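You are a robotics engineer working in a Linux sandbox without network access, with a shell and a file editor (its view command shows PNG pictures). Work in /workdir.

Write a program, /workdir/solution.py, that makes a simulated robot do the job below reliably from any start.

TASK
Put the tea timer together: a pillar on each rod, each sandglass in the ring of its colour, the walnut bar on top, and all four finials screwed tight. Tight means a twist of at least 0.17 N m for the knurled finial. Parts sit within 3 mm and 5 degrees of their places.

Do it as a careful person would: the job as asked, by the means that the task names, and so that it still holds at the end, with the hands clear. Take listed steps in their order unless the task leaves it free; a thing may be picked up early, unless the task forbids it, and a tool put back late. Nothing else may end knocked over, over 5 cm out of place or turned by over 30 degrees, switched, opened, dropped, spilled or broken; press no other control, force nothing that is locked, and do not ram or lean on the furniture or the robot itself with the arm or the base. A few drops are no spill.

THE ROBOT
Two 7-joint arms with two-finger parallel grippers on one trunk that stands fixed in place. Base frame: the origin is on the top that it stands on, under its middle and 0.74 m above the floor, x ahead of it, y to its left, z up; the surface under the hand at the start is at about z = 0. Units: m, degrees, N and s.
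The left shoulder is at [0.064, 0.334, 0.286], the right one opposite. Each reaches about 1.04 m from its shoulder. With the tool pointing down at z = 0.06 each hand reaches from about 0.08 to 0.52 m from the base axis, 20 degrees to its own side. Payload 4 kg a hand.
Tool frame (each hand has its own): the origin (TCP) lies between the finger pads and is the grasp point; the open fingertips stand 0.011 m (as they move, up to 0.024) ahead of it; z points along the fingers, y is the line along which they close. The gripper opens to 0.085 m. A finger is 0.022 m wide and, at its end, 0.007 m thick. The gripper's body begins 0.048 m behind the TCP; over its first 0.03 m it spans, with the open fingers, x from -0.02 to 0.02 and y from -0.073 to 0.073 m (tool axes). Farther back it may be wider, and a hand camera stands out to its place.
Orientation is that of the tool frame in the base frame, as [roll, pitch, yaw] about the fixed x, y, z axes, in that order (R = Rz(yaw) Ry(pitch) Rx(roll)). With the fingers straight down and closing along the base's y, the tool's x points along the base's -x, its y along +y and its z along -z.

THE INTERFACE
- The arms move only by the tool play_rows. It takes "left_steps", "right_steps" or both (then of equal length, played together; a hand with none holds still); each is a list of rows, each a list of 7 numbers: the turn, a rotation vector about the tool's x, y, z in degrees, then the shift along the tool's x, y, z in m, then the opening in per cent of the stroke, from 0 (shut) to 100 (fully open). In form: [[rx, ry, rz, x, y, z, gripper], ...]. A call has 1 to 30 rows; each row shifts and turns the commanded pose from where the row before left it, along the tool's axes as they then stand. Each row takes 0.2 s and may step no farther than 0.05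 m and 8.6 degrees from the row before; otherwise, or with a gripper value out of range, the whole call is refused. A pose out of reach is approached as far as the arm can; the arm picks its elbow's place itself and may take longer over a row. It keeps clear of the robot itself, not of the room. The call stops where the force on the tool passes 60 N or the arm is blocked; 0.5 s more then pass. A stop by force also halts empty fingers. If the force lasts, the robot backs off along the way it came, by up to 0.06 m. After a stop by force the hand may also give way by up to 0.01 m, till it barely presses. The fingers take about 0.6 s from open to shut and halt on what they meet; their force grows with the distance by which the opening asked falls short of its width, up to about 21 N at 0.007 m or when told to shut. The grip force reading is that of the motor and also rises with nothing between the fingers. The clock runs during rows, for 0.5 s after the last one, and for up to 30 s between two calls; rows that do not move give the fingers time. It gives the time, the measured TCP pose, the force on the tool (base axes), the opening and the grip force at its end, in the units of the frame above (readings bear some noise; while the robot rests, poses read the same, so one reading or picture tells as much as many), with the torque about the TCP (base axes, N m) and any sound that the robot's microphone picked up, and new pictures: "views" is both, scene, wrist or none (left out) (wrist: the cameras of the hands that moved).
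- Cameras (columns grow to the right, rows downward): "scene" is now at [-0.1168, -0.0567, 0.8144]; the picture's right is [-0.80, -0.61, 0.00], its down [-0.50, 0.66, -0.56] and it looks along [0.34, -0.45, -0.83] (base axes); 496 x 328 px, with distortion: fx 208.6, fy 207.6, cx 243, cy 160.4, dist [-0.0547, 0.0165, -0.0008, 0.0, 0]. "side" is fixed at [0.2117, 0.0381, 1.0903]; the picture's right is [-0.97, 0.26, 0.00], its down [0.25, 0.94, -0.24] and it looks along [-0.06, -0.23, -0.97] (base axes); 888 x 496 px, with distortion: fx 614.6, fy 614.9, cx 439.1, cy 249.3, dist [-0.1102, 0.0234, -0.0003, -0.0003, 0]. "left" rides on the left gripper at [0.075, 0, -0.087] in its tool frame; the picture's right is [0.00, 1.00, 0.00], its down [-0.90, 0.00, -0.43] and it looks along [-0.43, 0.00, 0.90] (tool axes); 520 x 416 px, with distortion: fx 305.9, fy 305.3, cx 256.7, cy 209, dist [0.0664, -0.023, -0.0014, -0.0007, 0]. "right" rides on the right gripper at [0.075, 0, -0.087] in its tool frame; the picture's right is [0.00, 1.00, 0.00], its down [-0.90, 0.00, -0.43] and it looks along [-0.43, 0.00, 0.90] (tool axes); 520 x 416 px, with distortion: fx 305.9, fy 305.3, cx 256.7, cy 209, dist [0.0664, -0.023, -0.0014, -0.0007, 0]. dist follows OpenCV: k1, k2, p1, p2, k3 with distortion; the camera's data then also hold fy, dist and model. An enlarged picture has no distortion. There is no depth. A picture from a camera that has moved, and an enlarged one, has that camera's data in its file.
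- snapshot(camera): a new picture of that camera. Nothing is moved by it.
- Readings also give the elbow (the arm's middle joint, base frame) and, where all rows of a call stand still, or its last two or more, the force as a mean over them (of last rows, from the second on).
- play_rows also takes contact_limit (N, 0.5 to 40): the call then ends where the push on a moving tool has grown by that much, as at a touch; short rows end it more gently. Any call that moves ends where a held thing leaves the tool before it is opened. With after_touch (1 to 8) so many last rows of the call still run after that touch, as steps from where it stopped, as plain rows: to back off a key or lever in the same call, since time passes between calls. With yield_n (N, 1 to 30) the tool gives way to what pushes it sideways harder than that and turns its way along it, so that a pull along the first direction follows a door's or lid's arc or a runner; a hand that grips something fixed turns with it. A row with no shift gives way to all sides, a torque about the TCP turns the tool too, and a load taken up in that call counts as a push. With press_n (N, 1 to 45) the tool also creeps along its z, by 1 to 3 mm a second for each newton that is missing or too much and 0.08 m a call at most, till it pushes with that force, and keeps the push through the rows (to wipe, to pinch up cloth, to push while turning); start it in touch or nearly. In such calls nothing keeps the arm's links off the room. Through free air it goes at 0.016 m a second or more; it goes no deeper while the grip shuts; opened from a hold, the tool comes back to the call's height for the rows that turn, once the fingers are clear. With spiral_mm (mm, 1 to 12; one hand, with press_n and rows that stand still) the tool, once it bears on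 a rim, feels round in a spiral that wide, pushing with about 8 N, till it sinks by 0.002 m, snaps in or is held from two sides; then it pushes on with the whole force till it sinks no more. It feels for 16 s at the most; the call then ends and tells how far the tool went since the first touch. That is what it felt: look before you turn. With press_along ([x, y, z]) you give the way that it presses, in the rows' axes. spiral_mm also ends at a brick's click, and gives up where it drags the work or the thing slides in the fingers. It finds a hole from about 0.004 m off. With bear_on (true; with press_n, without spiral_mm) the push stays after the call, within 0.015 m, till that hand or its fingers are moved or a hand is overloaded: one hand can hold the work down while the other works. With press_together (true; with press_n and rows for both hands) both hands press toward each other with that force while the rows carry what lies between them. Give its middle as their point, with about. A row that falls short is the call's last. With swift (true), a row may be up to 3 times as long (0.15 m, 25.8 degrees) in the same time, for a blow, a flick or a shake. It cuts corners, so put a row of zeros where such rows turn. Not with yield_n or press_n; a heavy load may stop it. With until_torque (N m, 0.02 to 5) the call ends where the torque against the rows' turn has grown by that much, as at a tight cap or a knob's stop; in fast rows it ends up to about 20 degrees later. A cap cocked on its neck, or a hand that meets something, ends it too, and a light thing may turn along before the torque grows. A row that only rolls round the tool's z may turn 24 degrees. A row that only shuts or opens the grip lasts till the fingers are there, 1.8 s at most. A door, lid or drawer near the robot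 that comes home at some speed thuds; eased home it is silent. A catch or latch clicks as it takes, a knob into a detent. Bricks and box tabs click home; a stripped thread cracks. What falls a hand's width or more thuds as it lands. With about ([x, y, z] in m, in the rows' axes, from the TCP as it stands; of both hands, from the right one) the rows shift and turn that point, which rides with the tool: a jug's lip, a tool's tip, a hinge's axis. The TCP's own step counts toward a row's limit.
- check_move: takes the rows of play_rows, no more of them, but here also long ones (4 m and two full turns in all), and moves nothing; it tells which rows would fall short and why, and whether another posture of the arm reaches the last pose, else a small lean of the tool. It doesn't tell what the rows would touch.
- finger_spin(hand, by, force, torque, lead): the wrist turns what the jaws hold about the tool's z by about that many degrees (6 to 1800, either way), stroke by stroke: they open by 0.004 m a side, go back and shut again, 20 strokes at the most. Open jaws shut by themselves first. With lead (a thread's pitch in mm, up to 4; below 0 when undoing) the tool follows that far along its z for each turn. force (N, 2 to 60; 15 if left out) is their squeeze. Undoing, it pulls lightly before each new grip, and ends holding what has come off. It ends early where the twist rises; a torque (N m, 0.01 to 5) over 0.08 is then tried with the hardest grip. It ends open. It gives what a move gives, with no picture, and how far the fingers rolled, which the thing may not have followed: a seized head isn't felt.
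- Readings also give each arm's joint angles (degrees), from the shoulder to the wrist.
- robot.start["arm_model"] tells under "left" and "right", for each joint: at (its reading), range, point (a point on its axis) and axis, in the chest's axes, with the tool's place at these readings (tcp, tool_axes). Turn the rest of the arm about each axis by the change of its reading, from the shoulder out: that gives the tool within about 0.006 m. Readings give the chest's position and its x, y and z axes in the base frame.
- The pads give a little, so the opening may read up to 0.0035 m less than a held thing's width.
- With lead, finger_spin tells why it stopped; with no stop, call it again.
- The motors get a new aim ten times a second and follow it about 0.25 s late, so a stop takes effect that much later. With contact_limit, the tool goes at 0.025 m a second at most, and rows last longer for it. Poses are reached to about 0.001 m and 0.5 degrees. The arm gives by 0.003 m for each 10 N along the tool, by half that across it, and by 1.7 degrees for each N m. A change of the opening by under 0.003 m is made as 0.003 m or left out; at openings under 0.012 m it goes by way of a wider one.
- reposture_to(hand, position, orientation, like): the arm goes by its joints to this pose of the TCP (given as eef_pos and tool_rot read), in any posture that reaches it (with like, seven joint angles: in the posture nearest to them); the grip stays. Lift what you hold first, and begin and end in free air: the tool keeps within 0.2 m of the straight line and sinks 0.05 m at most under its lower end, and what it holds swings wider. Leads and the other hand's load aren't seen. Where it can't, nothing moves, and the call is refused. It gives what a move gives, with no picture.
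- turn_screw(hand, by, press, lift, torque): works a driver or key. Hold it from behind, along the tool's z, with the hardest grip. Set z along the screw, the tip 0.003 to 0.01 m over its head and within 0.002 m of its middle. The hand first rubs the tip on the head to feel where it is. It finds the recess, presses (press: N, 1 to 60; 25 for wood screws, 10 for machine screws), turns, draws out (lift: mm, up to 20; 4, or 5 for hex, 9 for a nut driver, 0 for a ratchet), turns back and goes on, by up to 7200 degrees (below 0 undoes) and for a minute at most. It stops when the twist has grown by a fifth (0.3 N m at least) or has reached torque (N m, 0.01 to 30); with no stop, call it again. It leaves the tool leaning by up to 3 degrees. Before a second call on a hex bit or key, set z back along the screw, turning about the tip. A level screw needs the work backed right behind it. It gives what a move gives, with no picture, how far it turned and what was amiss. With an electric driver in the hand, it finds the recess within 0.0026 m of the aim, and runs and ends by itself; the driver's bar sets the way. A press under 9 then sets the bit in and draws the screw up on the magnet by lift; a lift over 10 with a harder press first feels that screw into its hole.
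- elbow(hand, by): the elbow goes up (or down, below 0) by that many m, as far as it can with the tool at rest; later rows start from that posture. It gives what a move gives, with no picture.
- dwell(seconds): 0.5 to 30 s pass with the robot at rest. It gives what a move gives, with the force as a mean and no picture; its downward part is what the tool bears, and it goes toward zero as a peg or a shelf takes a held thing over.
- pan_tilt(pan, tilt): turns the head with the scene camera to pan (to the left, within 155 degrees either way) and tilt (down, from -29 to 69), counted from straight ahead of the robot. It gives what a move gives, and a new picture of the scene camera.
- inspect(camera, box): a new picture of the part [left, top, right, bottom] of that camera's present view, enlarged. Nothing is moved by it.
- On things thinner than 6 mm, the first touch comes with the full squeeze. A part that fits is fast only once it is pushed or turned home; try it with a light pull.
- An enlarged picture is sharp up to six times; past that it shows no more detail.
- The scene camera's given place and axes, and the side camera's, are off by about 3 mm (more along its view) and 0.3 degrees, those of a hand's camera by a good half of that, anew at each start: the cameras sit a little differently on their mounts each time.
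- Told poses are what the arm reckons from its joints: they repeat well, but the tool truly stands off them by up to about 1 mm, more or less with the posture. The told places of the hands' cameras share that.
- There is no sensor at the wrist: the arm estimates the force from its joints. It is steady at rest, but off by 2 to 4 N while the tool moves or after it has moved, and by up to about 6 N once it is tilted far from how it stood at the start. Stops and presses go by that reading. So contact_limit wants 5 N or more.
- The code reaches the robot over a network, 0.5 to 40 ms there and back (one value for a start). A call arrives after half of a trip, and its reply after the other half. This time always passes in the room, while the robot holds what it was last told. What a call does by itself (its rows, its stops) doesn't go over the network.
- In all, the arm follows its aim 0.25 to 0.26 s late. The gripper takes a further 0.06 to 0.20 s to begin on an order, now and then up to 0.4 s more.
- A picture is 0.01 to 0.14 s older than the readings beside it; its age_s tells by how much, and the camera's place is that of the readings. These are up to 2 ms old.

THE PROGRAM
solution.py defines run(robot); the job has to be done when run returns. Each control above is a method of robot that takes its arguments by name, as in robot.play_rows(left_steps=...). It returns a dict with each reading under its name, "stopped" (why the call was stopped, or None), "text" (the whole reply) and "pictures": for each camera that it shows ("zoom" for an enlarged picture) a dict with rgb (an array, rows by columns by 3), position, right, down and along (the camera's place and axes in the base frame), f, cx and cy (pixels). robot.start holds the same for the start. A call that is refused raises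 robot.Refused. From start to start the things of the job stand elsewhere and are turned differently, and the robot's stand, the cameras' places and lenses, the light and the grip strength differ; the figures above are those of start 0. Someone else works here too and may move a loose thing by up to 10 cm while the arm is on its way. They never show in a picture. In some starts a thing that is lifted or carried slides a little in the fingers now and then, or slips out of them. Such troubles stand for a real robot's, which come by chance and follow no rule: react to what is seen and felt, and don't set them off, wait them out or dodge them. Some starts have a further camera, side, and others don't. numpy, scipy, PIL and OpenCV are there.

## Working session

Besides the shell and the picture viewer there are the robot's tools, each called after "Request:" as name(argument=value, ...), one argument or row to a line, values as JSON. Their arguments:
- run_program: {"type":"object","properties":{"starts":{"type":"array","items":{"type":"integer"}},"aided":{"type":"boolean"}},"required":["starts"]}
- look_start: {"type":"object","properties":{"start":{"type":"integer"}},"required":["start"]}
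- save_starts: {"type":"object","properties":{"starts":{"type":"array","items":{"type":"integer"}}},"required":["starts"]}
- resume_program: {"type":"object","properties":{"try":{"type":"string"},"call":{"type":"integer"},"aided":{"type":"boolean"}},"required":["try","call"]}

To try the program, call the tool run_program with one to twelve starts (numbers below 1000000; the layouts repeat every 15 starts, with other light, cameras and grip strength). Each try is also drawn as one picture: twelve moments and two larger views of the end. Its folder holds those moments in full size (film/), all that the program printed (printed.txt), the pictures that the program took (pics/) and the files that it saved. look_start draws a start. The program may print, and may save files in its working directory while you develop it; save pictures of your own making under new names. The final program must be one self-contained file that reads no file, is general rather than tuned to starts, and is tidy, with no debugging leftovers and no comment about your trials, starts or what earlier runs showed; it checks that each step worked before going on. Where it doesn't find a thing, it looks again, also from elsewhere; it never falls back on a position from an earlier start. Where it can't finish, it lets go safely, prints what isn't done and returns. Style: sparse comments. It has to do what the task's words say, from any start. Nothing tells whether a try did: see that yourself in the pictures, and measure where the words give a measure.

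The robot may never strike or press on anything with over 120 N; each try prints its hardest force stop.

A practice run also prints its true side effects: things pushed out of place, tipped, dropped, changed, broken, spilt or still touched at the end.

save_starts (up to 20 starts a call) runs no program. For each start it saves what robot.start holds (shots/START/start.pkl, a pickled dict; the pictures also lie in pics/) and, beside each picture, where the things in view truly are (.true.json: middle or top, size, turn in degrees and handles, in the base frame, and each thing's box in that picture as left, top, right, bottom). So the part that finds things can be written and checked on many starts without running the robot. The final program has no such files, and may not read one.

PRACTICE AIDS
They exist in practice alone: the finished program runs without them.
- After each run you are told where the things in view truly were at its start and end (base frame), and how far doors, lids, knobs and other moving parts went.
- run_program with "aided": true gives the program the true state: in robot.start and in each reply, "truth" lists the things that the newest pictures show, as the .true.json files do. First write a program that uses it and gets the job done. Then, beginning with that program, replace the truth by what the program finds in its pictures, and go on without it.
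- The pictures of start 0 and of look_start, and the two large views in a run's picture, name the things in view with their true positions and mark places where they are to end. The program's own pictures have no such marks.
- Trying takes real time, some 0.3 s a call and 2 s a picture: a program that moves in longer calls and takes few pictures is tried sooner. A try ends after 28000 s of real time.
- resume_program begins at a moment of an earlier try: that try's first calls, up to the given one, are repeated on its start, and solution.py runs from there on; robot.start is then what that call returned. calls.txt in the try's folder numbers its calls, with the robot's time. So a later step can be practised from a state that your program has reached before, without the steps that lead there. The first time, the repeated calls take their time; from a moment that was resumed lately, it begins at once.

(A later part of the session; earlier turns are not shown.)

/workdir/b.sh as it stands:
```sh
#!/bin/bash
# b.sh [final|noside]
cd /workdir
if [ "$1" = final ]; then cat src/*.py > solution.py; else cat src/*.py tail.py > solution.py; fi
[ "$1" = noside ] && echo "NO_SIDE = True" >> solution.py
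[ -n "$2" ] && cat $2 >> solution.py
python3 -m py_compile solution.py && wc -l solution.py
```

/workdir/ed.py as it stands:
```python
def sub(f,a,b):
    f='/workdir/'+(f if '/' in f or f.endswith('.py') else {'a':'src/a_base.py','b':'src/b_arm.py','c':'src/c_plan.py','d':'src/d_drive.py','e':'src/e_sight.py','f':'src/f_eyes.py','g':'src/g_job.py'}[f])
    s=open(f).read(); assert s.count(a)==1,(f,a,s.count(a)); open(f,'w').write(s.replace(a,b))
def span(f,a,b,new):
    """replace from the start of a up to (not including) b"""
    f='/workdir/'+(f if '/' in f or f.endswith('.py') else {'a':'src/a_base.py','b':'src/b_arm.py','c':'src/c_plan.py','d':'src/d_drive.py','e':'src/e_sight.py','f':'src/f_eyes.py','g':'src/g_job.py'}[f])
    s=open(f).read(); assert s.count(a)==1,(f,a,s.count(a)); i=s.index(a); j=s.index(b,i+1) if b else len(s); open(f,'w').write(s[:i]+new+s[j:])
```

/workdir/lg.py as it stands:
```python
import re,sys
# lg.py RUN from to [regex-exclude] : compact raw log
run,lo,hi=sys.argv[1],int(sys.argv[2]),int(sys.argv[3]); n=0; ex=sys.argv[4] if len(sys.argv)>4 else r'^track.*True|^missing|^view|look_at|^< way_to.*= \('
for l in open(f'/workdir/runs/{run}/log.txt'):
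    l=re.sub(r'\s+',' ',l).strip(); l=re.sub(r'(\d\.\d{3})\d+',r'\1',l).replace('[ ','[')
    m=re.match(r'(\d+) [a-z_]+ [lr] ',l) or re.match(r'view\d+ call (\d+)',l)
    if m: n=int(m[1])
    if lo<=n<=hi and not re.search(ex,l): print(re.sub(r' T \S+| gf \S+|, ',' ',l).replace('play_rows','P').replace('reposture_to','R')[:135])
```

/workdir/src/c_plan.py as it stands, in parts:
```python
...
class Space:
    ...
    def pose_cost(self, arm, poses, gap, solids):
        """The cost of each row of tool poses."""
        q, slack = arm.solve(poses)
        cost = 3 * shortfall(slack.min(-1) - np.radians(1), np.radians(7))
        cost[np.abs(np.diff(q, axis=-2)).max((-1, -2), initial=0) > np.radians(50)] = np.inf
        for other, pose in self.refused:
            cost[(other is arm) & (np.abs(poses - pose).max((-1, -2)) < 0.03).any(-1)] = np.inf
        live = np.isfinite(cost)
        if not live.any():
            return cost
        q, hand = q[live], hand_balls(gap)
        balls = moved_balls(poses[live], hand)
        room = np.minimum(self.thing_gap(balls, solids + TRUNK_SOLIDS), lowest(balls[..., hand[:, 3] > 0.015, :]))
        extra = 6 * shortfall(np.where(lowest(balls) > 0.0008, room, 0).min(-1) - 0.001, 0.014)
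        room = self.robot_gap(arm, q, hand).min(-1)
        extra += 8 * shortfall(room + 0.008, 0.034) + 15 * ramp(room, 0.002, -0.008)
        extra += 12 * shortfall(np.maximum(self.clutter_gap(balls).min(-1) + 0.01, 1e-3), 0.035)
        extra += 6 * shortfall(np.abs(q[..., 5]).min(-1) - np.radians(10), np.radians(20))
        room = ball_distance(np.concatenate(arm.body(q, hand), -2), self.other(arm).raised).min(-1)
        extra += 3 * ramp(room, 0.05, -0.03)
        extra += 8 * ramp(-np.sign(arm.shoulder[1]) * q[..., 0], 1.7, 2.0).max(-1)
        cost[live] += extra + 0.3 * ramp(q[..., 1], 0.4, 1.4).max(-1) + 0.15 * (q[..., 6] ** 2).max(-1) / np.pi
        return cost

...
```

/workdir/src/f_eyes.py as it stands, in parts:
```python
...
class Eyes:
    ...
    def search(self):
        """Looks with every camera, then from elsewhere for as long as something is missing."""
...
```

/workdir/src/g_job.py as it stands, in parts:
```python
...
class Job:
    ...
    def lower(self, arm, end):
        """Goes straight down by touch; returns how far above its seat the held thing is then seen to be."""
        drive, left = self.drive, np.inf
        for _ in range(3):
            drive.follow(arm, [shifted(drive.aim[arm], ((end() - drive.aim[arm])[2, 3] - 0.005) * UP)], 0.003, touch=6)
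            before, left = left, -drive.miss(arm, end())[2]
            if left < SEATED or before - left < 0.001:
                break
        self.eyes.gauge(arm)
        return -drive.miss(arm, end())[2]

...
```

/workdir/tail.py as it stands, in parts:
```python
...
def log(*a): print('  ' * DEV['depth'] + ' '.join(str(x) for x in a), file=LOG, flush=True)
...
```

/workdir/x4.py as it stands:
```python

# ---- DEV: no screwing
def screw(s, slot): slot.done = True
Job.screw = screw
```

```bash
cd /workdir && python3 lg.py 033_start151 399 450 '^missing|^view|look_at|^< way_to.*= \(|^[0-9]+ R|park|let_go|recover' | cut -c1-170 | head -50; grep -E "^ *view.* call 4(0[5-9]|1[0-4]) " runs/033_start151/log.txt
```

```text
400 R r 792.2 [0.153 -0.152 0.211] [-180.0 34.9 29.9] F [-0.6 0.2 0.7]  gap 0.012  [46.5 19.0 -0.5 115.1 -9.7 79.8 -12.5]
402 R r 796.4 [0.176 -0.242 0.211] [-179.9 35.0 -0.1] F [0.0 -1.0 0.6]  gap 0.012  [16.3 12.9 0.2 124.5 -9.6 76.7 -11.2]
UNEARTH finial [125 126 127] [-0.002 -0.242 0.013] YES sc 0.73 tilt 0 true [-0.002 -0.243 0.013] tilt 0 yaw -111.0 err [-0. 0. 0.]
> confirm(())
> choose((<finial [-0.002 -0.242 0. ] tilt 0.0 yaw 7.3 sc 0.73/1.00>) (slot(finial,-0.03)))
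< choose = (<finial [-0.002 -0.242 0. ] tilt 0.0 yaw 7.3 sc 0.73/1.00> plan(right,cost 4.7,lean 40) slot(finial,-0.03) None)
> take(<finial [-0.002 -0.242 0. ] tilt 0.0 yaw 7.3 sc 0.73/1.00> plan(right,cost 4.7,lean 40))
404 P r 807.5 [0.176 -0.242 0.211] [-180.0 35.0 0.0] F [0.3 -0.8 0.3]  gap 0.036 
> approach(right stop([0. -0.234 0.027],cost 0.8))
405 R r 809.9 [0.086 -0.202 0.197] [-180.0 37.6 37.4] F [0.9 0.0 -2.3]  gap 0.036  [52.0 15.1 -2.0 127.7 -10.0 73.9 -10.8]
406 R r 812.2 [0.000 -0.233 0.185] [180.0 40.0 75.1] F [0.8 -0.8 -2.1]  gap 0.036  [89.1 16.9 -2.9 131.1 -10.6 71.0 -10.1]
track finial True sc 0.72/0.58 at [-0.002 -0.242 0. ] d [-0.2 0.1 0. ] tilt 0.0
409 P r 817.9 [0.0 -0.234 0.061] [-180.0 40.1 75.0] F [0.2 0.9 -1.8]  gap 0.036  {'contact_limit': 12.0}
track finial True sc 0.80/1.00 at [-0.002 -0.242 -0. ] d [-0.1 -0.4 -0. ] tilt 0.0
411 P r 819.9 [0.0 -0.234 0.027] [-180.0 40.0 75.0] F [-0.1 0.0 -1.3]  gap 0.036  {'contact_limit': 8.0}
412 P r 821.1 [0.0 -0.234 0.027] [-179.9 40.0 75.1] F [0.1 0.3 -1.3]  gap 0.024 
413 P r 823.2 [0.000 -0.234 0.185] [-180.0 40.0 75.0] F [0.0 -0.2 -3.1]  gap 0.022 
gauge finial False sc 0.01/0.74 foot [11. 0. 26.4] d [0. 0. 0.] rot [0. 0. 0.] true [0.006 -0.213 0.021] tilt 142 yaw 116.0 err [-7.5 -
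EVENT gauge finial False [0. 0. 0.] [0. 0. 0.]
< take raised Trouble('the finial does not sit in the fingers as it should')
EVENT Trouble the finial does not sit in the fingers as it should
> put(right None [0.06 -0.22 0. ])
> approach(right stop([0.068 -0.217 0.027],cost 1.6))
415 R r 824.6 [0.000 -0.234 0.185] [-180.0 40.0 75.0] F [0.2 -0.5 -2.8]  gap 0.0  ['stopped (right hand): the held thing left the tool;
< approach raised Trouble('the finial slipped out of the fingers')
EVENT Trouble the finial slipped out of the fingers
< put raised Trouble('the finial slipped out of the fingers')
416 P r 825.7 [0.000 -0.234 0.185] [-180.0 40.0 75.0] F [0.2 -0.4 -2.9]  gap 0.012 
> search()
track holder True sc 0.93/1.00 at [0.174 0.185 -0. ] d [0. 0. 0.] tilt 0.0 yaw 0.13
> rummage([0.013 -0.151 0.013 ] 4)
430 R r 842.6 [0.092 -0.151 0.195] [179.8 20.0 -0.1] F [0.4 -1.9 -2.0]  gap 0.012  [56.0 0.2 4.0 134.3 -18.2 59.5 -40.9]
432 R r 846.9 [0.328 -0.175 0.342] [-179.9 0.0 -10.8] F [0.2 -1.1 -1.6]  gap 0.012  [43.1 -0.4 13.4 100.4 0.0 80.0 -40.6]
433 R l 850.3 [0.129 0.081 0.365] [179.9 -0.3 -123.1] F [-0.5 -0.6 0.0]  gap 0.036  [74.6 -7.6 0.7 102.6 -0.2 84.8 49.2]
434 R l 853.5 [0.328 0.176 0.341] [180.0 0.2 -29.9] F [-0.4 0.1 -0.1]  gap 0.036  [42.7 -0.3 13.1 100.4 0.1 80.0 0.3]
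435 R l 855.2 [0.240 -0.016 0.346] [-177.9 -6.4 -80.2] F [0.2 -0.6 -0.8]  gap 0.036  [57.9 6.1 -5.0 93.2 0.7 73.9 17.1]
436 R l 857.4 [0.021 -0.138 0.349] [-172.4 -10.9 -130.6] F [-0.2 -0.3 -0.6]  gap 0.036  [91.3 12.3 -4.0 86.2 0.9 68.3 34.5]
437 R l 858.9 [0.005 -0.162 0.212] [-180.0 -0.1 -120.0] F [0.4 -0.9 -0.3]  gap 0.036  [95.5 29.7 -0.9 84.7 0.4 65.5 23.6]
439 R r 861.9 [0.327 -0.174 0.342] [180.0 0.0 -10.8] F [0.1 -0.9 -1.8]  gap 0.012  [43.2 -0.4 13.3 100.4 0.1 80.0 -40.6]
440 R l 864.8 [0.016 -0.127 0.229] [179.4 3.9 -79.4] F [-0.1 -0.7 0.1]  gap 0.036  [92.9 27.0 -2.2 86.1 -0.6 70.5 -15.2]
441 R l 867.5 [0.042 -0.132 0.252] [-173.5 1.3 -40.8] F [0.2 -1.1 -1.1]  gap 0.036  [93.6 27.8 -0.5 80.4 3.2 77.8 -54.0]
442 R l 868.6 [0.042 -0.168 0.278] [-179.9 0.2 -29.9] F [0.7 -0.4 -1.6]  gap 0.036  [92.4 27.3 1.1 75.8 -0.6 77.0 -61.4]
UNEARTH finial [135 136 137] [0.013 -0.151 0.013] YES sc 0.67 tilt 0 true [0.011 -0.154 0.013] tilt 0 yaw -125.0 err [1. 1. 0.]
> confirm(())
> choose((<finial [0.012 -0.153 0. ] tilt 0.0 yaw -4.3 sc 0.67/1.00>) (slot(finial,-0.03)))
< choose = (<finial [0.012 -0.153 0. ] tilt 0.0 yaw -4.3 sc 0.67/1.00> plan(left,cost 1.6,lean 0) slot(finial,-0.03) None)
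> take(<finial [0.012 -0.153 0. ] tilt 0.0 yaw -4.3 sc 0.67/1.00> plan(left,cost 1.6,lean 0))
444 P l 880.5 [0.042 -0.168 0.278] [180.0 0.2 -30.0] F [0.7 -0.4 -1.7]  gap 0.036 
> approach(left stop([0.012 -0.153 0.026],cost 0.1))
445 R r 881.9 [0.327 -0.174 0.342] [180.0 0.0 -10.8] F [-0.1 -1.0 -2.0]  gap 0.012  [43.2 -0.4 13.3 100.4 0.1 80.0 -40.7]
  view128 call 408 right
  view129 call 410 right
  view130 call 414 right
```

```bash
cd /workdir && cat > t61.py <<'E'
import re,glob,numpy as np,collections
T=collections.defaultdict(lambda:[0,0]); per=collections.defaultdict(list)
for f in sorted(glob.glob('runs/0[123]*/log.txt')):
    cur=None; inj=False
    for l in open(f):
        m=re.search(r'> take\(<(?:\w+ )?(\w+) .* tilt (\S+) .*lean (\d+)',l)
        if m: cur=(m[1],float(m[2])<15,int(round(int(m[3])/20+.01)*20)); counted=False; inj=False
        if cur and not counted and ('gauge' in l or 'slipped' in l): T[cur][0]+=1; counted=True; per[f[5:-8]].append('.')
        if 'INJECT' in l: inj=True
        if 'EVENT Trouble' in l and 'slipped' in l and not inj and cur: T[cur][1]+=1; per[f[5:-8]][-1]=cur[0][0].upper()+(str(cur[2]//10) if cur[2]>20 else '')
for k in sorted(T): print(k,T[k])
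for k,v in per.items():
    if set(v)!={'.'}: print(k,''.join(v))
print(len(per))
E
python3 t61.py
```

```text
('bar', False, 20) [1, 1]
('bar', False, 40) [1, 0]
('bar', True, 0) [54, 1]
('bar', True, 20) [63, 2]
('bar', True, 40) [1, 0]
('finial', False, 20) [16, 0]
('finial', False, 40) [11, 0]
('finial', False, 60) [29, 1]
('finial', True, 0) [103, 4]
('finial', True, 20) [231, 4]
('finial', True, 40) [32, 2]
('finial', True, 60) [1, 0]
('pillar', False, 0) [6, 0]
('pillar', False, 20) [19, 1]
('pillar', False, 40) [33, 2]
('pillar', False, 60) [44, 3]
('pillar', True, 0) [312, 10]
('pillar', True, 20) [113, 6]
('pillar', True, 40) [10, 0]
('sandglass', False, 0) [3, 0]
('sandglass', False, 20) [17, 0]
('sandglass', False, 40) [19, 0]
('sandglass', False, 60) [17, 0]
('sandglass', True, 0) [124, 0]
('sandglass', True, 20) [137, 0]
('sandglass', True, 40) [36, 0]
019_start22 P.P..
019_start25 .P........B...
019_start27 ......P.P
019_start29 ..P.
023_start34 .P..
023_start38 .........F...
023_start41 P.P6P4............
024_start54 ..P..............
026_start69 ..P6...P.....F.....
027_start63 ...P.........
027_start64 ..........F..
027_start69 ...P.........
027_start71 .........F...
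028_start69 .P............
028_start70 .........F...
031_start124 .......P6......F.........
031_start128 ................B...F6......
031_start134 ...P.....................
032_start136 ........B..F..
032_start137 .P4......P......................
032_start138 P........F....
032_start140 ..............B..........
033_start150 .P...........
033_start151 ...........F4F4.
100
```

```bash
cd /workdir && python3 - <<'E'
from ed import *
sub('c','''            cost[(other is arm) & (np.abs(poses - pose).max((-1, -2)) < 0.03).any(-1)] = np.inf
''','''            off = np.abs(poses - pose)
            off = np.where((other is arm) & (off[..., 3].max(-1) < 0.03), off.max((-1, -2)), 1).min(-1)
            cost += np.where(off < 0.03, np.inf, 1.5 * (off < 0.6))
''')
sub('g','''        drive, left = self.drive, np.inf
        for _ in range(3):''','''        drive, left = self.drive, np.inf
        for _ in range(6):''')
E
grep -h "EVENT moved" runs/0[23]*/log.txt -H | cut -c1-130 | tail -50
```

```text
runs/023_start39/log.txt:  EVENT moved finial [ 0.065 -0.189 -0.   ] [-0.046 -0.024  0.   ]
runs/024_start42/log.txt:  EVENT moved finial [ 0.306 -0.524 -0.   ] [-0.083  0.053  0.   ]
runs/024_start47/log.txt:  EVENT moved finial [ 0.338 -0.545 -0.   ] [ 0.12  -0.018 -0.   ]
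runs/024_start47/log.txt:  EVENT moved finial [ 0.304 -0.483 -0.   ] [ 0.027 -0.057 -0.   ]
runs/028_start65/log.txt:  EVENT moved finial [ 0.442 -0.45   0.   ] [-0.05  -0.131 -0.   ]
runs/028_start66/log.txt:      EVENT moved yellow sandglass [ 0.3  -0.22  0.  ] [-0.005 -0.02  -0.   ]
runs/028_start73/log.txt:  EVENT moved finial [ 0.115 -0.261  0.   ] [ 0.024 -0.055  0.   ]
runs/029_start30/log.txt:  EVENT moved finial [ 0.329 -0.535  0.   ] [-0.076 -0.013 -0.   ]
runs/031_start128/log.txt:  EVENT moved finial [ 0.332 -0.014 -0.   ] [-0.03  -0.085 -0.   ]
runs/031_start133/log.txt:  EVENT moved walnut bar [ 0.19  -0.285  0.   ] [0.003 0.011 0.014]
runs/032_start136/log.txt:  EVENT moved finial [ 0.138 -0.2    0.013] [-0.011 -0.001 -0.013]
runs/032_start137/log.txt:  EVENT moved finial [ 0.458 -0.562 -0.   ] [-0.051 -0.025  0.   ]
runs/032_start140/log.txt:  EVENT moved finial [ 0.387 -0.151  0.013] [-0.006  0.009 -0.013]
runs/032_start147/log.txt:  EVENT moved finial [ 0.363 -0.54  -0.   ] [ 0.019 -0.046  0.   ]
```

```bash
cd /workdir && ./b.sh noside x4.py
```

```text
2358 solution.py
```

Request:
run_program(
  starts=[160,162,164,166,167,168,172,174,176],
  aided=true,
)

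```text
start 160: the program ran to its end; ended at 582 s after 370 calls; force stops 0; side effects: none; picture: runs/034_start160/film.png
truly, at the start (base frame, m): brass pillar middle [0.107, -0.181, 0.055], turned -42.0 degrees; brass pillar middle [0.146, -0.138, 0.055], turned -42.0 degrees; brass pillar middle [0.186, -0.095, 0.055], turned -42.0 degrees; brass pillar middle [0.225, -0.052, 0.055], turned -42.0 degrees; green sandglass middle [0.114, -0.019, 0.048], turned -38.0 degrees; yellow sandglass middle [-0.084, -0.209, 0.048], turned -23.0 degrees; red sandglass middle [0.079, -0.077, 0.048], turned -33.0 degrees; walnut top bar middle [0.543, -0.436, 0.021], turned -37.0 degrees; knurled finial middle [0.259, -0.529, 0.013], turned -40.0 degrees; knurled finial middle [0.315, -0.459, 0.013], turned -59.0 degrees; knurled finial middle [0.4, -0.483, 0.013], turned -59.0 degrees; knurled finial middle [0.372, -0.445, 0.013], turned -18.0 degrees; bar rest middle [0.543, -0.436, 0.007], turned -37.0 degrees; marble timer base middle [0.251, -0.308, 0.067], turned -45.0 degrees
truly, at the end (base frame, m): brass pillar middle [0.188, -0.245, 0.067], turned -72.0 degrees; brass pillar middle [0.273, -0.33, 0.067], turned -110.0 degrees; brass pillar middle [0.229, -0.286, 0.067], turned -42.0 degrees; brass pillar middle [0.315, -0.371, 0.067], turned -102.0 degrees; green sandglass middle [0.209, -0.266, 0.065], turned -68.0 degrees; yellow sandglass middle [0.251, -0.308, 0.065], turned 67.0 degrees; red sandglass middle [0.294, -0.35, 0.065], turned -161.0 degrees; walnut top bar middle [0.251, -0.309, 0.116], turned -45.0 degrees; knurled finial middle [0.188, -0.244, 0.141], turned 20.0 degrees; knurled finial middle [0.272, -0.329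, 0.141], turned -44.0 degrees; knurled finial middle [0.23, -0.287, 0.141], turned -21.0 degrees; knurled finial middle [0.315, -0.371, 0.141], turned 34.0 degrees; marble timer base middle [0.251, -0.308, 0.067], turned -45.0 degrees; pillar holder middle [0.166, -0.116, 0.016], turned -42.0 degrees; bar rest middle [0.543, -0.436, 0.007], turned -37.0 degrees; copper pipe middle [-0.152, 0.025, 0.108], turned -45.0 degrees
The tea timer is put together.
calls 370 cpu 122

start 162: the program ran to its end; ended at 637 s after 391 calls; force stops 0; side effects: none; picture: runs/034_start162/film.png
truly, at the start (base frame, m): brass pillar middle [0.109, -0.194, 0.055], turned -49.0 degrees; brass pillar middle [0.153, -0.156, 0.055], turned -49.0 degrees; brass pillar middle [0.197, -0.118, 0.055], turned -49.0 degrees; brass pillar middle [0.24, -0.08, 0.055], turned -49.0 degrees; green sandglass middle [0.126, 0.041, 0.048], turned -60.0 degrees; yellow sandglass middle [-0.036, -0.193, 0.048], turned -42.0 degrees; red sandglass middle [0.075, -0.103, 0.048], turned -74.0 degrees; walnut top bar middle [0.512, -0.474, 0.021], turned -27.0 degrees; knurled finial middle [0.306, -0.524, 0.013], turned -7.0 degrees; knurled finial middle [0.362, -0.54, 0.013], turned -57.0 degrees; knurled finial middle [0.33, -0.454, 0.013], turned -11.0 degrees; knurled finial middle [0.246, -0.533, 0.013], turned -33.0 degrees; bar rest middle [0.512, -0.474, 0.007], turned -27.0 degrees; marble timer base middle [0.251, -0.308, 0.067], turned -45.0 degrees
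truly, at the end (base frame, m): brass pillar middle [0.187, -0.244, 0.067], turned -94.0 degrees; brass pillar middle [0.23, -0.286, 0.067], turned -42.0 degrees; brass pillar middle [0.273, -0.329, 0.067], turned -109.0 degrees; brass pillar middle [0.315, -0.371, 0.067], turned -109.0 degrees; green sandglass middle [0.209, -0.266, 0.065], turned 22.0 degrees; yellow sandglass middle [0.252, -0.308, 0.065], turned 41.0 degrees; red sandglass middle [0.294, -0.35, 0.065], turned 157.0 degrees; walnut top bar middle [0.251, -0.307, 0.116], turned -45.0 degrees; knurled finial middle [0.315, -0.371, 0.141], turned 1.0 degrees; knurled finial middle [0.272, -0.329, 0.141], turned -61.0 degrees; knurled finial middle [0.23, -0.287, 0.141], turned 27.0 degrees; knurled finial middle [0.187, -0.244, 0.141], turned -116.0 degrees; marble timer base middle [0.251, -0.308, 0.067], turned -45.0 degrees; pillar holder middle [0.175, -0.137, 0.016], turned -49.0 degrees; copper pipe middle [-0.152, 0.025, 0.108], turned -45.0 degrees; pipe holder middle [-0.152, 0.025, 0.023], turned -45.0 degrees
The tea timer is put together.
calls 391 cpu 150 
185:gauge red sandglass True [-0.3  0.2  3.3] [ 0. -0. -0.]; 188:gauge red sandglass True [ 1.3 -0.   2.4] [-0.  0.  0.]; 319:Trouble the finial slipped out of the fingers

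start 164: the program ran to its end; ended at 616 s after 378 calls; force stops 0; side effects: none; picture: runs/034_start164/film.png
truly, at the start (base frame, m): brass pillar middle [0.126, -0.175, 0.055], turned -44.0 degrees; brass pillar middle [0.166, -0.134, 0.055], turned -44.0 degrees; brass pillar middle [0.207, -0.092, 0.055], turned -44.0 degrees; brass pillar middle [0.247, -0.05, 0.055], turned -44.0 degrees; green sandglass middle [0.111, 0.031, 0.048], turned -67.0 degrees; yellow sandglass middle [0.022, -0.197, 0.048], turned -39.0 degrees; red sandglass middle [0.128, -0.035, 0.048], turned -79.0 degrees; walnut top bar middle [0.491, -0.452, 0.021], turned -17.0 degrees; knurled finial middle [0.261, -0.515, 0.013], turned -72.0 degrees; knurled finial middle [0.313, -0.614, 0.013], turned -50.0 degrees; knurled finial middle [0.332, -0.499, 0.013], turned -67.0 degrees; knurled finial middle [0.4, -0.579, 0.013], turned -65.0 degrees; bar rest middle [0.491, -0.452, 0.007], turned -17.0 degrees; pillar holder middle [0.186, -0.113, 0.016], turned -44.0 degrees; marble timer base middle [0.251, -0.308, 0.067], turned -45.0 degrees
truly, at the end (base frame, m): brass pillar middle [0.231, -0.287, 0.067], turned -112.0 degrees; brass pillar middle [0.272, -0.328, 0.067], turned -104.0 degrees; brass pillar middle [0.189, -0.243, 0.067], turned 31.0 degrees; brass pillar middle [0.315, -0.371, 0.067], turned -120.0 degrees; green sandglass middle [0.21, -0.264, 0.065], turned -90.0 degrees; yellow sandglass middle [0.252, -0.308, 0.065], turned -10.0 degrees; red sandglass middle [0.294, -0.35, 0.065], turned -154.0 degrees; walnut top bar middle [0.252, -0.307, 0.116], turned -45.0 degrees; knurled finial middle [0.188, -0.243, 0.141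], turned 4.0 degrees; knurled finial middle [0.23, -0.286, 0.141], turned 10.0 degrees; knurled finial middle [0.273, -0.329, 0.141], turned -37.0 degrees; knurled finial middle [0.315, -0.371, 0.141], turned -20.0 degrees; marble timer base middle [0.251, -0.307, 0.067], turned -45.0 degrees; pillar holder middle [0.186, -0.113, 0.016], turned -44.0 degrees; copper pipe middle [-0.152, 0.025, 0.108], turned -45.0 degrees; bar rest middle [0.491, -0.452, 0.007], turned -17.0 degrees
The tea timer is put together.
calls 378 cpu 130 
176:gauge green sandglass True [-3.  -0.8  0.9] [ 0. -2.  0.]; 244:gauge yellow sandglass True [-3.3  0.6  1.7] [-1. -2.  0.]

start 166: the program ran to its end; ended at 717 s after 405 calls; force stops 0; side effects: none; picture: runs/034_start166/film.png
truly, at the start (base frame, m): brass pillar middle [0.087, 0.185, 0.055], turned -90.0 degrees; brass pillar middle [0.145, 0.185, 0.055], turned -90.0 degrees; brass pillar middle [0.203, 0.185, 0.055], turned -90.0 degrees; brass pillar middle [0.261, 0.185, 0.055], turned -90.0 degrees; yellow sandglass middle [0.014, 0.196, 0.048], turned -106.0 degrees; red sandglass middle [0.219, 0.341, 0.048], turned -82.0 degrees; walnut top bar middle [0.313, -0.286, 0.021], turned -92.0 degrees; knurled finial middle [-0.023, -0.102, 0.013], turned -72.0 degrees; knurled finial middle [0.01, -0.25, 0.013], turned -108.0 degrees; knurled finial middle [0.169, -0.198, 0.013], turned -84.0 degrees; knurled finial middle [0.246, -0.142, 0.013], turned -127.0 degrees; teak slat middle [0.335, 0.655, 0.021], turned -90.0 degrees; copper pipe middle [0.11, 0.525, 0.108], turned -90.0 degrees; teak slat middle [0.26, 0.655, 0.021], turned -90.0 degrees; marble timer base middle [0.16, 0.005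, 0.067], turned -90.0 degrees; slat rest middle [0.26, 0.655, 0.007], turned -90.0 degrees
truly, at the end (base frame, m): brass pillar middle [0.16, -0.085, 0.067], turned 7.0 degrees; brass pillar middle [0.16, 0.095, 0.067], turned -76.0 degrees; brass pillar middle [0.16, -0.025, 0.067], turned -75.0 degrees; brass pillar middle [0.16, 0.035, 0.067], turned -82.0 degrees; green sandglass middle [0.16, 0.065, 0.065], turned 160.0 degrees; yellow sandglass middle [0.159, 0.005, 0.065], turned 103.0 degrees; red sandglass middle [0.159, -0.055, 0.065], turned 61.0 degrees; walnut top bar middle [0.16, 0.004, 0.116], turned -90.0 degrees; knurled finial middle [0.16, 0.095, 0.141], turned -80.0 degrees; knurled finial middle [0.16, 0.035, 0.141], turned 117.0 degrees; knurled finial middle [0.16, -0.085, 0.141], turned -99.0 degrees; knurled finial middle [0.16, -0.025, 0.141], turned -135.0 degrees; marble timer base middle [0.16, 0.005, 0.067], turned -90.0 degrees; pillar holder middle [0.174, 0.185, 0.016], turned -90.0 degrees; bar rest middle [0.313, -0.286, 0.007], turned -92.0 degrees
The tea timer is put together.
calls 404 cpu 171 
298:jam finial 3.2; 305:jam finial 3.2; 306:spiral; 371:Blocked reposture_to was refused: it found no way there; nothing moved

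start 167: the program ran to its end; ended at 661 s after 398 calls; force stops 0; side effects: none; picture: runs/034_start167/film.png
truly, at the start (base frame, m): brass pillar middle [0.078, -0.186, 0.055], turned -42.0 degrees; brass pillar middle [0.117, -0.143, 0.055], turned -42.0 degrees; brass pillar middle [0.156, -0.1, 0.055], turned -42.0 degrees; brass pillar middle [0.194, -0.057, 0.055], turned -42.0 degrees; green sandglass middle [0.129, 0.037, 0.048], turned -17.0 degrees; yellow sandglass middle [-0.009, -0.278, 0.048], turned -16.0 degrees; red sandglass middle [0.067, -0.062, 0.048], turned -56.0 degrees; walnut top bar middle [0.48, -0.426, 0.021], turned -62.0 degrees; knurled finial middle [0.297, -0.477, 0.013], turned -77.0 degrees; knurled finial middle [0.458, -0.562, 0.013], turned -45.0 degrees; knurled finial middle [0.331, -0.539, 0.013], turned -20.0 degrees; knurled finial middle [0.262, -0.518, 0.013], turned -46.0 degrees; bar rest middle [0.48, -0.426, 0.007], turned -62.0 degrees; marble timer base middle [0.251, -0.308, 0.067], turned -45.0 degrees; pillar holder middle [0.136, -0.122, 0.016], turned -42.0 degrees
truly, at the end (base frame, m): brass pillar middle [0.187, -0.244, 0.067], turned -102.0 degrees; brass pillar middle [0.231, -0.286, 0.067], turned -42.0 degrees; brass pillar middle [0.273, -0.327, 0.067], turned -110.0 degrees; brass pillar middle [0.315, -0.37, 0.067], turned -110.0 degrees; green sandglass middle [0.209, -0.265, 0.065], turned -13.0 degrees; yellow sandglass middle [0.252, -0.307, 0.065], turned 171.0 degrees; red sandglass middle [0.295, -0.349, 0.065], turned 161.0 degrees; walnut top bar middle [0.251, -0.307, 0.116], turned -44.0 degrees; knurled finial middle [0.273, -0.328, 0.141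], turned -55.0 degrees; knurled finial middle [0.316, -0.37, 0.141], turned -30.0 degrees; knurled finial middle [0.23, -0.286, 0.141], turned -5.0 degrees; knurled finial middle [0.187, -0.244, 0.141], turned 36.0 degrees; marble timer base middle [0.251, -0.307, 0.067], turned -45.0 degrees; pillar holder middle [0.136, -0.122, 0.016], turned -42.0 degrees; pipe holder middle [-0.152, 0.025, 0.023], turned -45.0 degrees; dark drilled slat middle [-0.191, 0.17, 0.021], turned -45.0 degrees
The tea timer is put together.
calls 398 cpu 130 
12:moved walnut bar [ 0.482 -0.432  0.   ] [-0.     0.007  0.014]; 302:jam finial 2.7; 357:gauge finial True [0.9 0.2 2.8] [-0. -0.  0.]

start 168: the program ran to its end; ended at 890 s after 477 calls; force stops 0; side effects: none; picture: runs/034_start168/film.png
truly, at the start (base frame, m): brass pillar middle [0.064, -0.192, 0.055], turned -50.0 degrees; brass pillar middle [0.108, -0.155, 0.055], turned -50.0 degrees; brass pillar middle [0.153, -0.118, 0.055], turned -50.0 degrees; brass pillar middle [0.198, -0.081, 0.055], turned -50.0 degrees; green sandglass middle [0.172, 0.019, 0.048], turned -40.0 degrees; yellow sandglass middle [0.002, -0.155, 0.048], turned -61.0 degrees; red sandglass middle [0.066, -0.094, 0.048], turned -24.0 degrees; walnut top bar middle [0.514, -0.344, 0.021], turned -81.0 degrees; knurled finial middle [0.225, -0.52, 0.013], turned -56.0 degrees; knurled finial middle [0.316, -0.63, 0.013], turned -78.0 degrees; knurled finial middle [0.312, -0.465, 0.013], turned -44.0 degrees; knurled finial middle [0.396, -0.529, 0.013], turned -37.0 degrees; bar rest middle [0.514, -0.344, 0.007], turned -81.0 degrees; pillar holder middle [0.131, -0.136, 0.016], turned -50.0 degrees; marble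 timer base middle [0.251, -0.308, 0.067], turned -45.0 degrees
truly, at the end (base frame, m): brass pillar middle [0.188, -0.243, 0.067], turned -125.0 degrees; brass pillar middle [0.23, -0.287, 0.067], turned -103.0 degrees; brass pillar middle [0.272, -0.329, 0.067], turned -115.0 degrees; brass pillar middle [0.314, -0.371, 0.067], turned -118.0 degrees; green sandglass middle [0.209, -0.265, 0.065], turned -18.0 degrees; yellow sandglass middle [0.251, -0.307, 0.065], turned -10.0 degrees; red sandglass middle [0.294, -0.35, 0.065], turned -143.0 degrees; walnut top bar middle [0.252, -0.308, 0.116], turned -46.0 degrees; knurled finial middle [0.188, -0.244, 0.141], turned 27.0 degrees; knurled finial middle [0.23, -0.286, 0.141], turned -10.0 degrees; knurled finial middle [0.315, -0.371, 0.141], turned 1.0 degrees; knurled finial middle [0.272, -0.329, 0.141], turned -7.0 degrees; marble timer base middle [0.251, -0.308, 0.067], turned -45.0 degrees; pillar holder middle [0.131, -0.136, 0.016], turned -50.0 degrees; bar rest middle [0.514, -0.344, 0.007], turned -81.0 degrees; copper pipe middle [-0.152, 0.025, 0.108], turned -45.0 degrees
The tea timer is put together.
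calls 477 cpu 232 
166:Trouble the pillar slipped out of the fingers

start 172: the program ran to its end; ended at 661 s after 386 calls; force stops 0; side effects: none; picture: runs/034_start172/film.png
truly, at the start (base frame, m): brass pillar middle [0.12, -0.192, 0.055], turned -27.0 degrees; brass pillar middle [0.146, -0.14, 0.055], turned -27.0 degrees; brass pillar middle [0.173, -0.089, 0.055], turned -27.0 degrees; brass pillar middle [0.199, -0.037, 0.055], turned -27.0 degrees; green sandglass middle [0.086, 0.021, 0.048], turned -12.0 degrees; yellow sandglass middle [-0.02, -0.21, 0.048], turned -17.0 degrees; red sandglass middle [0.029, -0.091, 0.048], turned -73.0 degrees; walnut top bar middle [0.502, -0.33, 0.021], turned -8.0 degrees; knurled finial middle [0.194, -0.483, 0.013], turned -62.0 degrees; knurled finial middle [0.303, -0.598, 0.013], turned -60.0 degrees; knurled finial middle [0.365, -0.45, 0.013], turned -19.0 degrees; knurled finial middle [0.252, -0.545, 0.013], turned -50.0 degrees; marble timer base middle [0.251, -0.308, 0.067], turned -45.0 degrees; bar rest middle [0.502, -0.33, 0.007], turned -8.0 degrees; pillar holder middle [0.16, -0.115, 0.016], turned -27.0 degrees
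truly, at the end (base frame, m): brass pillar middle [0.187, -0.244, 0.067], turned -64.0 degrees; brass pillar middle [0.272, -0.328, 0.067], turned -98.0 degrees; brass pillar middle [0.23, -0.287, 0.067], turned -27.0 degrees; brass pillar middle [0.315, -0.371, 0.067], turned -117.0 degrees; green sandglass middle [0.209, -0.265, 0.065], turned -64.0 degrees; yellow sandglass middle [0.251, -0.308, 0.065], turned 44.0 degrees; red sandglass middle [0.294, -0.35, 0.065], turned 125.0 degrees; walnut top bar middle [0.251, -0.308, 0.116], turned -45.0 degrees; knurled finial middle [0.187, -0.244, 0.141], turned 25.0 degrees; knurled finial middle [0.23, -0.286, 0.141], turned 0.0 degrees; knurled finial middle [0.272, -0.329, 0.141], turned -19.0 degrees; knurled finial middle [0.315, -0.371, 0.141], turned 10.0 degrees; marble timer base middle [0.251, -0.308, 0.067], turned -45.0 degrees; pillar holder middle [0.159, -0.114, 0.016], turned -27.0 degrees; pipe holder middle [-0.152, 0.025, 0.023], turned -45.0 degrees; bar rest middle [0.502, -0.33, 0.007], turned -8.0 degrees
The tea timer is put together.
calls 386 cpu 155 
219:gauge red sandglass False [0. 0. 0.] [0. 0. 0.]

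start 174: the program ran to its end; ended at 640 s after 386 calls; force stops 0; side effects: none; picture: runs/034_start174/film.png
truly, at the start (base frame, m): brass pillar middle [0.06, 0.16, 0.055], turned -94.0 degrees; brass pillar middle [0.118, 0.155, 0.055], turned -94.0 degrees; brass pillar middle [0.176, 0.151, 0.055], turned -94.0 degrees; brass pillar middle [0.234, 0.146, 0.055], turned -94.0 degrees; green sandglass middle [0.308, 0.173, 0.048], turned -63.0 degrees; yellow sandglass middle [0.035, 0.248, 0.048], turned -118.0 degrees; red sandglass middle [0.194, 0.269, 0.048], turned -64.0 degrees; walnut top bar middle [0.292, -0.303, 0.021], turned -88.0 degrees; knurled finial middle [0.065, -0.189, 0.013], turned -88.0 degrees; knurled finial middle [0.02, -0.259, 0.013], turned -101.0 degrees; knurled finial middle [0.124, -0.265, 0.013], turned -54.0 degrees; knurled finial middle [0.068, -0.254, 0.013], turned -76.0 degrees; teak slat middle [0.335, 0.555, 0.021], turned -90.0 degrees; bar rest middle [0.292, -0.303, 0.007], turned -88.0 degrees; teak slat middle [0.26, 0.555, 0.021], turned -90.0 degrees; slat rest middle [0.26, 0.555, 0.007], turned -90.0 degrees
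truly, at the end (base frame, m): brass pillar middle [0.16, -0.066, 0.067], turned -64.0 degrees; brass pillar middle [0.16, -0.006, 0.067], turned -80.0 degrees; brass pillar middle [0.161, -0.125, 0.067], turned -117.0 degrees; brass pillar middle [0.16, -0.185, 0.067], turned -110.0 degrees; green sandglass middle [0.161, -0.035, 0.065], turned -115.0 degrees; yellow sandglass middle [0.16, -0.095, 0.065], turned 69.0 degrees; red sandglass middle [0.161, -0.155, 0.065], turned 10.0 degrees; walnut top bar middle [0.161, -0.095, 0.116], turned -90.0 degrees; knurled finial middle [0.16, -0.065, 0.141], turned 40.0 degrees; knurled finial middle [0.16, -0.005, 0.141], turned 35.0 degrees; knurled finial middle [0.161, -0.185, 0.141], turned -46.0 degrees; knurled finial middle [0.16, -0.125, 0.141], turned 179.0 degrees; marble timer base middle [0.16, -0.095, 0.067], turned -90.0 degrees; pillar holder middle [0.147, 0.153, 0.016], turned -94.0 degrees; bar rest middle [0.292, -0.303, 0.007], turned -88.0 degrees; copper pipe middle [0.11, 0.425, 0.108], turned -90.0 degrees
The tea timer is put together.
calls 386 cpu 139 
203:gauge red sandglass True [-3.2  0.2  2.1] [ 0. -2. -0.]; 230:gauge yellow sandglass False [0. 0. 0.] [0. 0. 0.]

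start 176: the program ran to its end; ended at 655 s after 393 calls; force stops 0; side effects: none; picture: runs/034_start176/film.png
truly, at the start (base frame, m): brass pillar middle [0.079, 0.191, 0.055], turned -89.0 degrees; brass pillar middle [0.137, 0.192, 0.055], turned -89.0 degrees; brass pillar middle [0.195, 0.193, 0.055], turned -89.0 degrees; brass pillar middle [0.253, 0.194, 0.055], turned -89.0 degrees; green sandglass middle [0.314, 0.26, 0.048], turned -91.0 degrees; yellow sandglass middle [0.187, 0.328, 0.048], turned -73.0 degrees; red sandglass middle [0.242, 0.283, 0.048], turned -91.0 degrees; walnut top bar middle [0.276, -0.225, 0.021], turned -104.0 degrees; knurled finial middle [0.02, -0.116, 0.013], turned -61.0 degrees; knurled finial middle [0.048, -0.186, 0.013], turned -63.0 degrees; knurled finial middle [0.152, -0.165, 0.013], turned -114.0 degrees; knurled finial middle [0.17, -0.313, 0.013], turned -76.0 degrees; teak slat middle [0.335, 0.655, 0.021], turned -90.0 degrees; marble timer base middle [0.16, 0.005, 0.067], turned -90.0 degrees; copper pipe middle [0.11, 0.525, 0.108], turned -90.0 degrees; teak slat middle [0.26, 0.655, 0.021], turned -90.0 degrees
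truly, at the end (base frame, m): brass pillar middle [0.161, -0.085, 0.067], turned 23.0 degrees; brass pillar middle [0.159, -0.025, 0.067], turned 8.0 degrees; brass pillar middle [0.161, 0.034, 0.067], turned -74.0 degrees; brass pillar middle [0.16, 0.095, 0.067], turned -82.0 degrees; green sandglass middle [0.16, 0.065, 0.065], turned -77.0 degrees; yellow sandglass middle [0.16, 0.005, 0.065], turned 39.0 degrees; red sandglass middle [0.16, -0.055, 0.065], turned -84.0 degrees; walnut top bar middle [0.159, 0.004, 0.116], turned -90.0 degrees; knurled finial middle [0.16, -0.025, 0.141], turned -61.0 degrees; knurled finial middle [0.16, 0.035, 0.141], turned 50.0 degrees; knurled finial middle [0.16, -0.085, 0.141], turned -136.0 degrees; knurled finial middle [0.16, 0.095, 0.141], turned 179.0 degrees; marble timer base middle [0.16, 0.005, 0.067], turned -90.0 degrees; pillar holder middle [0.166, 0.193, 0.016], turned -89.0 degrees; bar rest middle [0.276, -0.225, 0.007], turned -104.0 degrees; copper pipe middle [0.11, 0.525, 0.108], turned -90.0 degrees
The tea timer is put together.
calls 393 cpu 150 
289:jam finial 3.1; 322:jam finial 3.0; 329:jam finial 3.1; 330:spiral
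```

```bash
cd /workdir && for a in "034_start166 290 310" "034_start176 314 334" "033_start163 290 308"; do python3 lg.py $a '^missing|^view|look_at|^< way_to.*= \(|^[0-9]+ R|park|let_go|recover' | grep -E "gauge|track base|lowered|6.0|spiral_mm" | cut -c1-135; echo; done; grep -A3 -B8 "jam finial" runs/034_start166/log.txt | grep gauge | sed 's/.*true/true/'
```

```text
gauge finial True sc 0.72/0.83 foot [0.2 -0.5 25.1] d [-0. -0.5 0.1] rot [-0. -0. -0.] true [0.16 -0.026 0.171] tilt 0 yaw -135.0 err [
track base True sc 0.71/0.17 at [0.160 0.004 -0. ] d [-0.4 -0.4 0. ] tilt 0.0 yaw -89.88
gauge finial True sc 0.80/0.77 foot [0.2 0.1 24.9] d [-0. 0.6 -0.2] rot [-0. 0. 0.] true [0.16 -0.026 0.152] tilt 0 yaw -135.0 err [0.6
296 P l 542.2 [0.160 -0.025 0.156] [179.9 0.4 -75.0] F [0.1 -0.4 2.2]  gap 0.024  {'contact_limit': 6.0} ["stopped in row 4 (left hand)
297 P l 543.2 [0.160 -0.025 0.156] [179.9 0.4 -75.0] F [0.2 -0.7 2.2]  gap 0.024  {'contact_limit': 6.0} ["stopped in row 3 (left hand)
gauge finial True sc 0.68/0.81 foot [-0. -0.2 24.8] d [-0.2 -0.3 -0. ] rot [0. -0.2 -0. ] true [0.16 -0.026 0.145] tilt 0 yaw -135.0 er
lowered 0.003 finial [-0. 0.6 3.2]
track base True sc 0.73/0.17 at [0.160 0.004 -0. ] d [0.4 0.1 0. ] tilt 0.0 yaw -89.86
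gauge finial True sc 0.77/0.83 foot [0.2 -0.4 24.9] d [0.2 -0.2 0.1] rot [0. -0.1 -0. ] true [0.16 -0.026 0.152] tilt 0 yaw -135.0 err 
303 P l 547.5 [0.160 -0.025 0.156] [179.9 0.4 -75.0] F [0.9 0.9 1.7]  gap 0.024  {'contact_limit': 6.0} ["stopped in row 4 (left hand):
304 P l 548.5 [0.160 -0.025 0.156] [179.9 0.3 -75.0] F [1.2 0.6 1.0]  gap 0.024  {'contact_limit': 6.0} ["stopped in row 3 (left hand):
gauge finial True sc 0.66/0.83 foot [-0. -0.4 24.8] d [-0.2 -0. -0.1] rot [-0. -1.9 -0. ] true [0.16 -0.026 0.145] tilt 2 yaw -135.0 er
lowered 0.003 finial [0. -0.6 3.2]
306 P l 556.3 [0.160 -0.024 0.152] [-179.9 -1.1 -74.9] F [3.4 0.6 -0.3]  gap 0.024  {'spiral_mm': 3.0} ['the left tool went since the f
307 P l 557.3 [0.160 -0.024 0.152] [-179.9 -1.1 -74.9] F [1.7 0.7 0.9]  gap 0.024  {'contact_limit': 6.0} ["stopped in row 2 (left hand
gauge finial True sc 0.71/0.74 foot [-0.6 0. 24.1] d [-0.6 0.5 -0.7] rot [-0.3 0.9 -0. ] true [0.16 -0.025 0.141] tilt 0 yaw -135.0 err
lowered -1.463e-05 finial [-0.6 1.1 -0. ]
309 P l 559.1 [0.159 -0.025 0.152] [-179.9 -1.1 -74.9] F [1.6 0.4 0.6]  gap 0.036 

track base True sc 0.78/0.13 at [0.159 0.004 0. ] d [-0. 0.1 -0. ] tilt 0.0 yaw -89.85
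gauge finial True sc 0.73/0.74 foot [0.3 -0. 25. ] d [0.8 0. -0. ] rot [0.1 0.2 0. ] true [0.159 -0.087 0.171] tilt 0 yaw -136.0 err [0
track base True sc 0.76/0.12 at [0.159 0.004 0. ] d [-0.1 0.2 -0. ] tilt 0.0 yaw -89.73
gauge finial True sc 0.70/0.81 foot [-0.5 -0.2 24.4] d [-0.8 -0.2 -0.6] rot [0. -0.1 -0. ] true [0.159 -0.086 0.152] tilt 0 yaw -136.0 
320 P l 536.2 [0.160 -0.085 0.156] [179.6 -0.5 -104.7] F [1.5 -0.7 1.7]  gap 0.024  {'contact_limit': 6.0} ["stopped in row 4 (left han
321 P l 537.3 [0.160 -0.085 0.156] [179.6 -0.5 -104.7] F [1.6 -1.2 2.7]  gap 0.024  {'contact_limit': 6.0} ["stopped in row 3 (left han
gauge finial True sc 0.72/0.75 foot [-0.5 -0.1 24.7] d [0. 0.1 0.2] rot [0.1 -0.1 -0. ] true [0.16 -0.086 0.145] tilt 0 yaw -136.0 err 
lowered 0.003 finial [-0.1 -0.1 3. ]
323 P l 539.1 [0.160 -0.086 0.163] [179.7 -0.5 -104.7] F [2.6 1.2 -0.7]  gap 0.024  {'contact_limit': 12.0}
track base True sc 0.76/0.14 at [0.159 0.004 0. ] d [-0.1 -0.2 -0. ] tilt 0.0 yaw -89.77
gauge finial True sc 0.77/0.74 foot [-0.4 0.2 25.1] d [0.1 0.3 0.5] rot [-0.2 0. -0. ] true [0.16 -0.086 0.152] tilt 0 yaw -136.0 err [
326 P l 540.9 [0.160 -0.086 0.162] [179.6 -0.5 -104.7] F [2.5 0.6 0.4]  gap 0.024  {'contact_limit': 12.0}
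327 P l 542.3 [0.160 -0.085 0.155] [179.7 -0.6 -104.7] F [0.0 -1.4 -0.7]  gap 0.024  {'contact_limit': 6.0} ["stopped in row 5 (left ha
328 P l 543.4 [0.160 -0.086 0.156] [179.6 -0.5 -104.7] F [0.6 -1.5 -1.2]  gap 0.024  {'contact_limit': 6.0} ["stopped in row 3 (left ha
gauge finial True sc 0.73/0.72 foot [-0.3 0.1 24.6] d [0. -0.1 -0.5] rot [0.1 0.4 0. ] true [0.16 -0.086 0.145] tilt 0 yaw -136.0 err [
lowered 0.003 finial [0.4 -0.3 3.1]
330 P l 551.5 [0.160 -0.084 0.152] [180.0 -1.3 -104.9] F [3.0 1.0 1.2]  gap 0.024  {'spiral_mm': 3.0} ['the left tool went since the fi
331 P l 552.7 [0.160 -0.084 0.152] [180.0 -1.3 -104.9] F [3.1 1.0 1.0]  gap 0.024  {'contact_limit': 6.0} ["stopped in row 2 (left hand
gauge finial True sc 0.72/0.75 foot [-0.8 -0.1 23.9] d [-0.5 -0.3 -0.8] rot [-0.3 -0.4 -0. ] true [0.16 -0.085 0.142] tilt 0 yaw -136.0
lowered -5.982e-05 finial [0.3 1.3 -0.1]

gauge finial True sc 0.73/0.77 foot [-3.6 -0. 28.4] d [-0. -0. -0.1] rot [0.1 -0.1 0. ] true [0.161 0.034 0.172] tilt 0 yaw 12.0 err [-
track base True sc 0.79/0.16 at [0.160 0.004 0. ] d [0.1 0.1 -0. ] tilt 0.0 yaw -89.86
gauge finial True sc 0.77/0.80 foot [-4. -0.2 28.2] d [-0.3 -0.2 -0.2] rot [-0.1 0. -0. ] true [0.161 0.034 0.153] tilt 0 yaw 12.0 err 
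295 P l 492.2 [0.160 0.035 0.160] [179.7 -10.0 -67.7] F [1.6 -1.2 1.4]  gap 0.024  {'contact_limit': 6.0} ["stopped in row 4 (left hand
296 P l 493.2 [0.160 0.035 0.160] [179.7 -10.1 -67.7] F [1.5 -1.7 1.8]  gap 0.024  {'contact_limit': 6.0} ["stopped in row 2 (left hand
gauge finial True sc 0.71/0.82 foot [-3.7 0.2 28.3] d [0.3 0.4 0.1] rot [-0.1 -0.3 -0. ] true [0.161 0.033 0.146] tilt 0 yaw 12.0 err [
lowered 0.003 finial [0.1 -0.4 3.6]
298 P l 494.9 [0.16 0.035 0.167] [179.6 -10.1 -67.7] F [1.8 -0.9 0.7]  gap 0.024  {'contact_limit': 12.0}
track base True sc 0.80/0.16 at [0.160 0.004 0. ] d [0.1 -0.1 -0. ] tilt 0.0 yaw -89.87
gauge finial True sc 0.80/0.77 foot [-3.6 -0.2 28.1] d [0.1 -0.3 -0.2] rot [0.1 -0.1 0. ] true [0.161 0.034 0.153] tilt 0 yaw 12.0 err 
302 P l 497.9 [0.159 0.036 0.159] [179.7 -10.0 -67.7] F [1.5 -0.5 1.7]  gap 0.024  {'contact_limit': 6.0} ["stopped in row 4 (left hand
303 P l 499.0 [0.159 0.036 0.159] [179.7 -10.1 -67.7] F [1.7 -0.6 1.8]  gap 0.024  {'contact_limit': 6.0} ["stopped in row 3 (left hand
gauge finial True sc 0.72/0.75 foot [-3.5 -0. 28. ] d [0.1 0.1 -0.2] rot [-0.1 -0.7 -0. ] true [0.16 0.034 0.145] tilt 1 yaw 12.0 err [
lowered 0.002 finial [-0.2 0.1 2.7]
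305 P l 506.9 [0.159 0.036 0.156] [179.5 -10.8 -67.8] F [-2.5 -0.3 1.7]  gap 0.024  {'spiral_mm': 3.0} ['the left tool went since the f
306 P l 508.0 [0.159 0.036 0.156] [179.5 -10.8 -67.8] F [-0.3 -0.2 2.0]  gap 0.024  {'contact_limit': 6.0} ["stopped in row 2 (left han
gauge finial True sc 0.73/0.77 foot [-3.9 0. 28. ] d [-0.4 0.1 -0. ] rot [0.2 0.3 0. ] true [0.16 0.035 0.141] tilt 0 yaw 11.0 err [-0.
lowered -0.000 finial [-0.7 1.3 -0.7]
308 P l 510.0 [0.160 0.036 0.155] [179.5 -10.8 -67.8] F [0.7 -0.7 1.3]  gap 0.037 

true [0.16, -0.026, 0.152] tilt 0 yaw -135.0 err [0.6 0.9 0.3]
true [0.16, -0.026, 0.145] tilt 0 yaw -135.0 err [ 0.3  1.  -0.3]
true [0.16, -0.026, 0.152] tilt 0 yaw -135.0 err [0.5 0.2 0.3]
true [0.16, -0.026, 0.145] tilt 2 yaw -135.0 err [ 0.6  0.2 -0.3]
```

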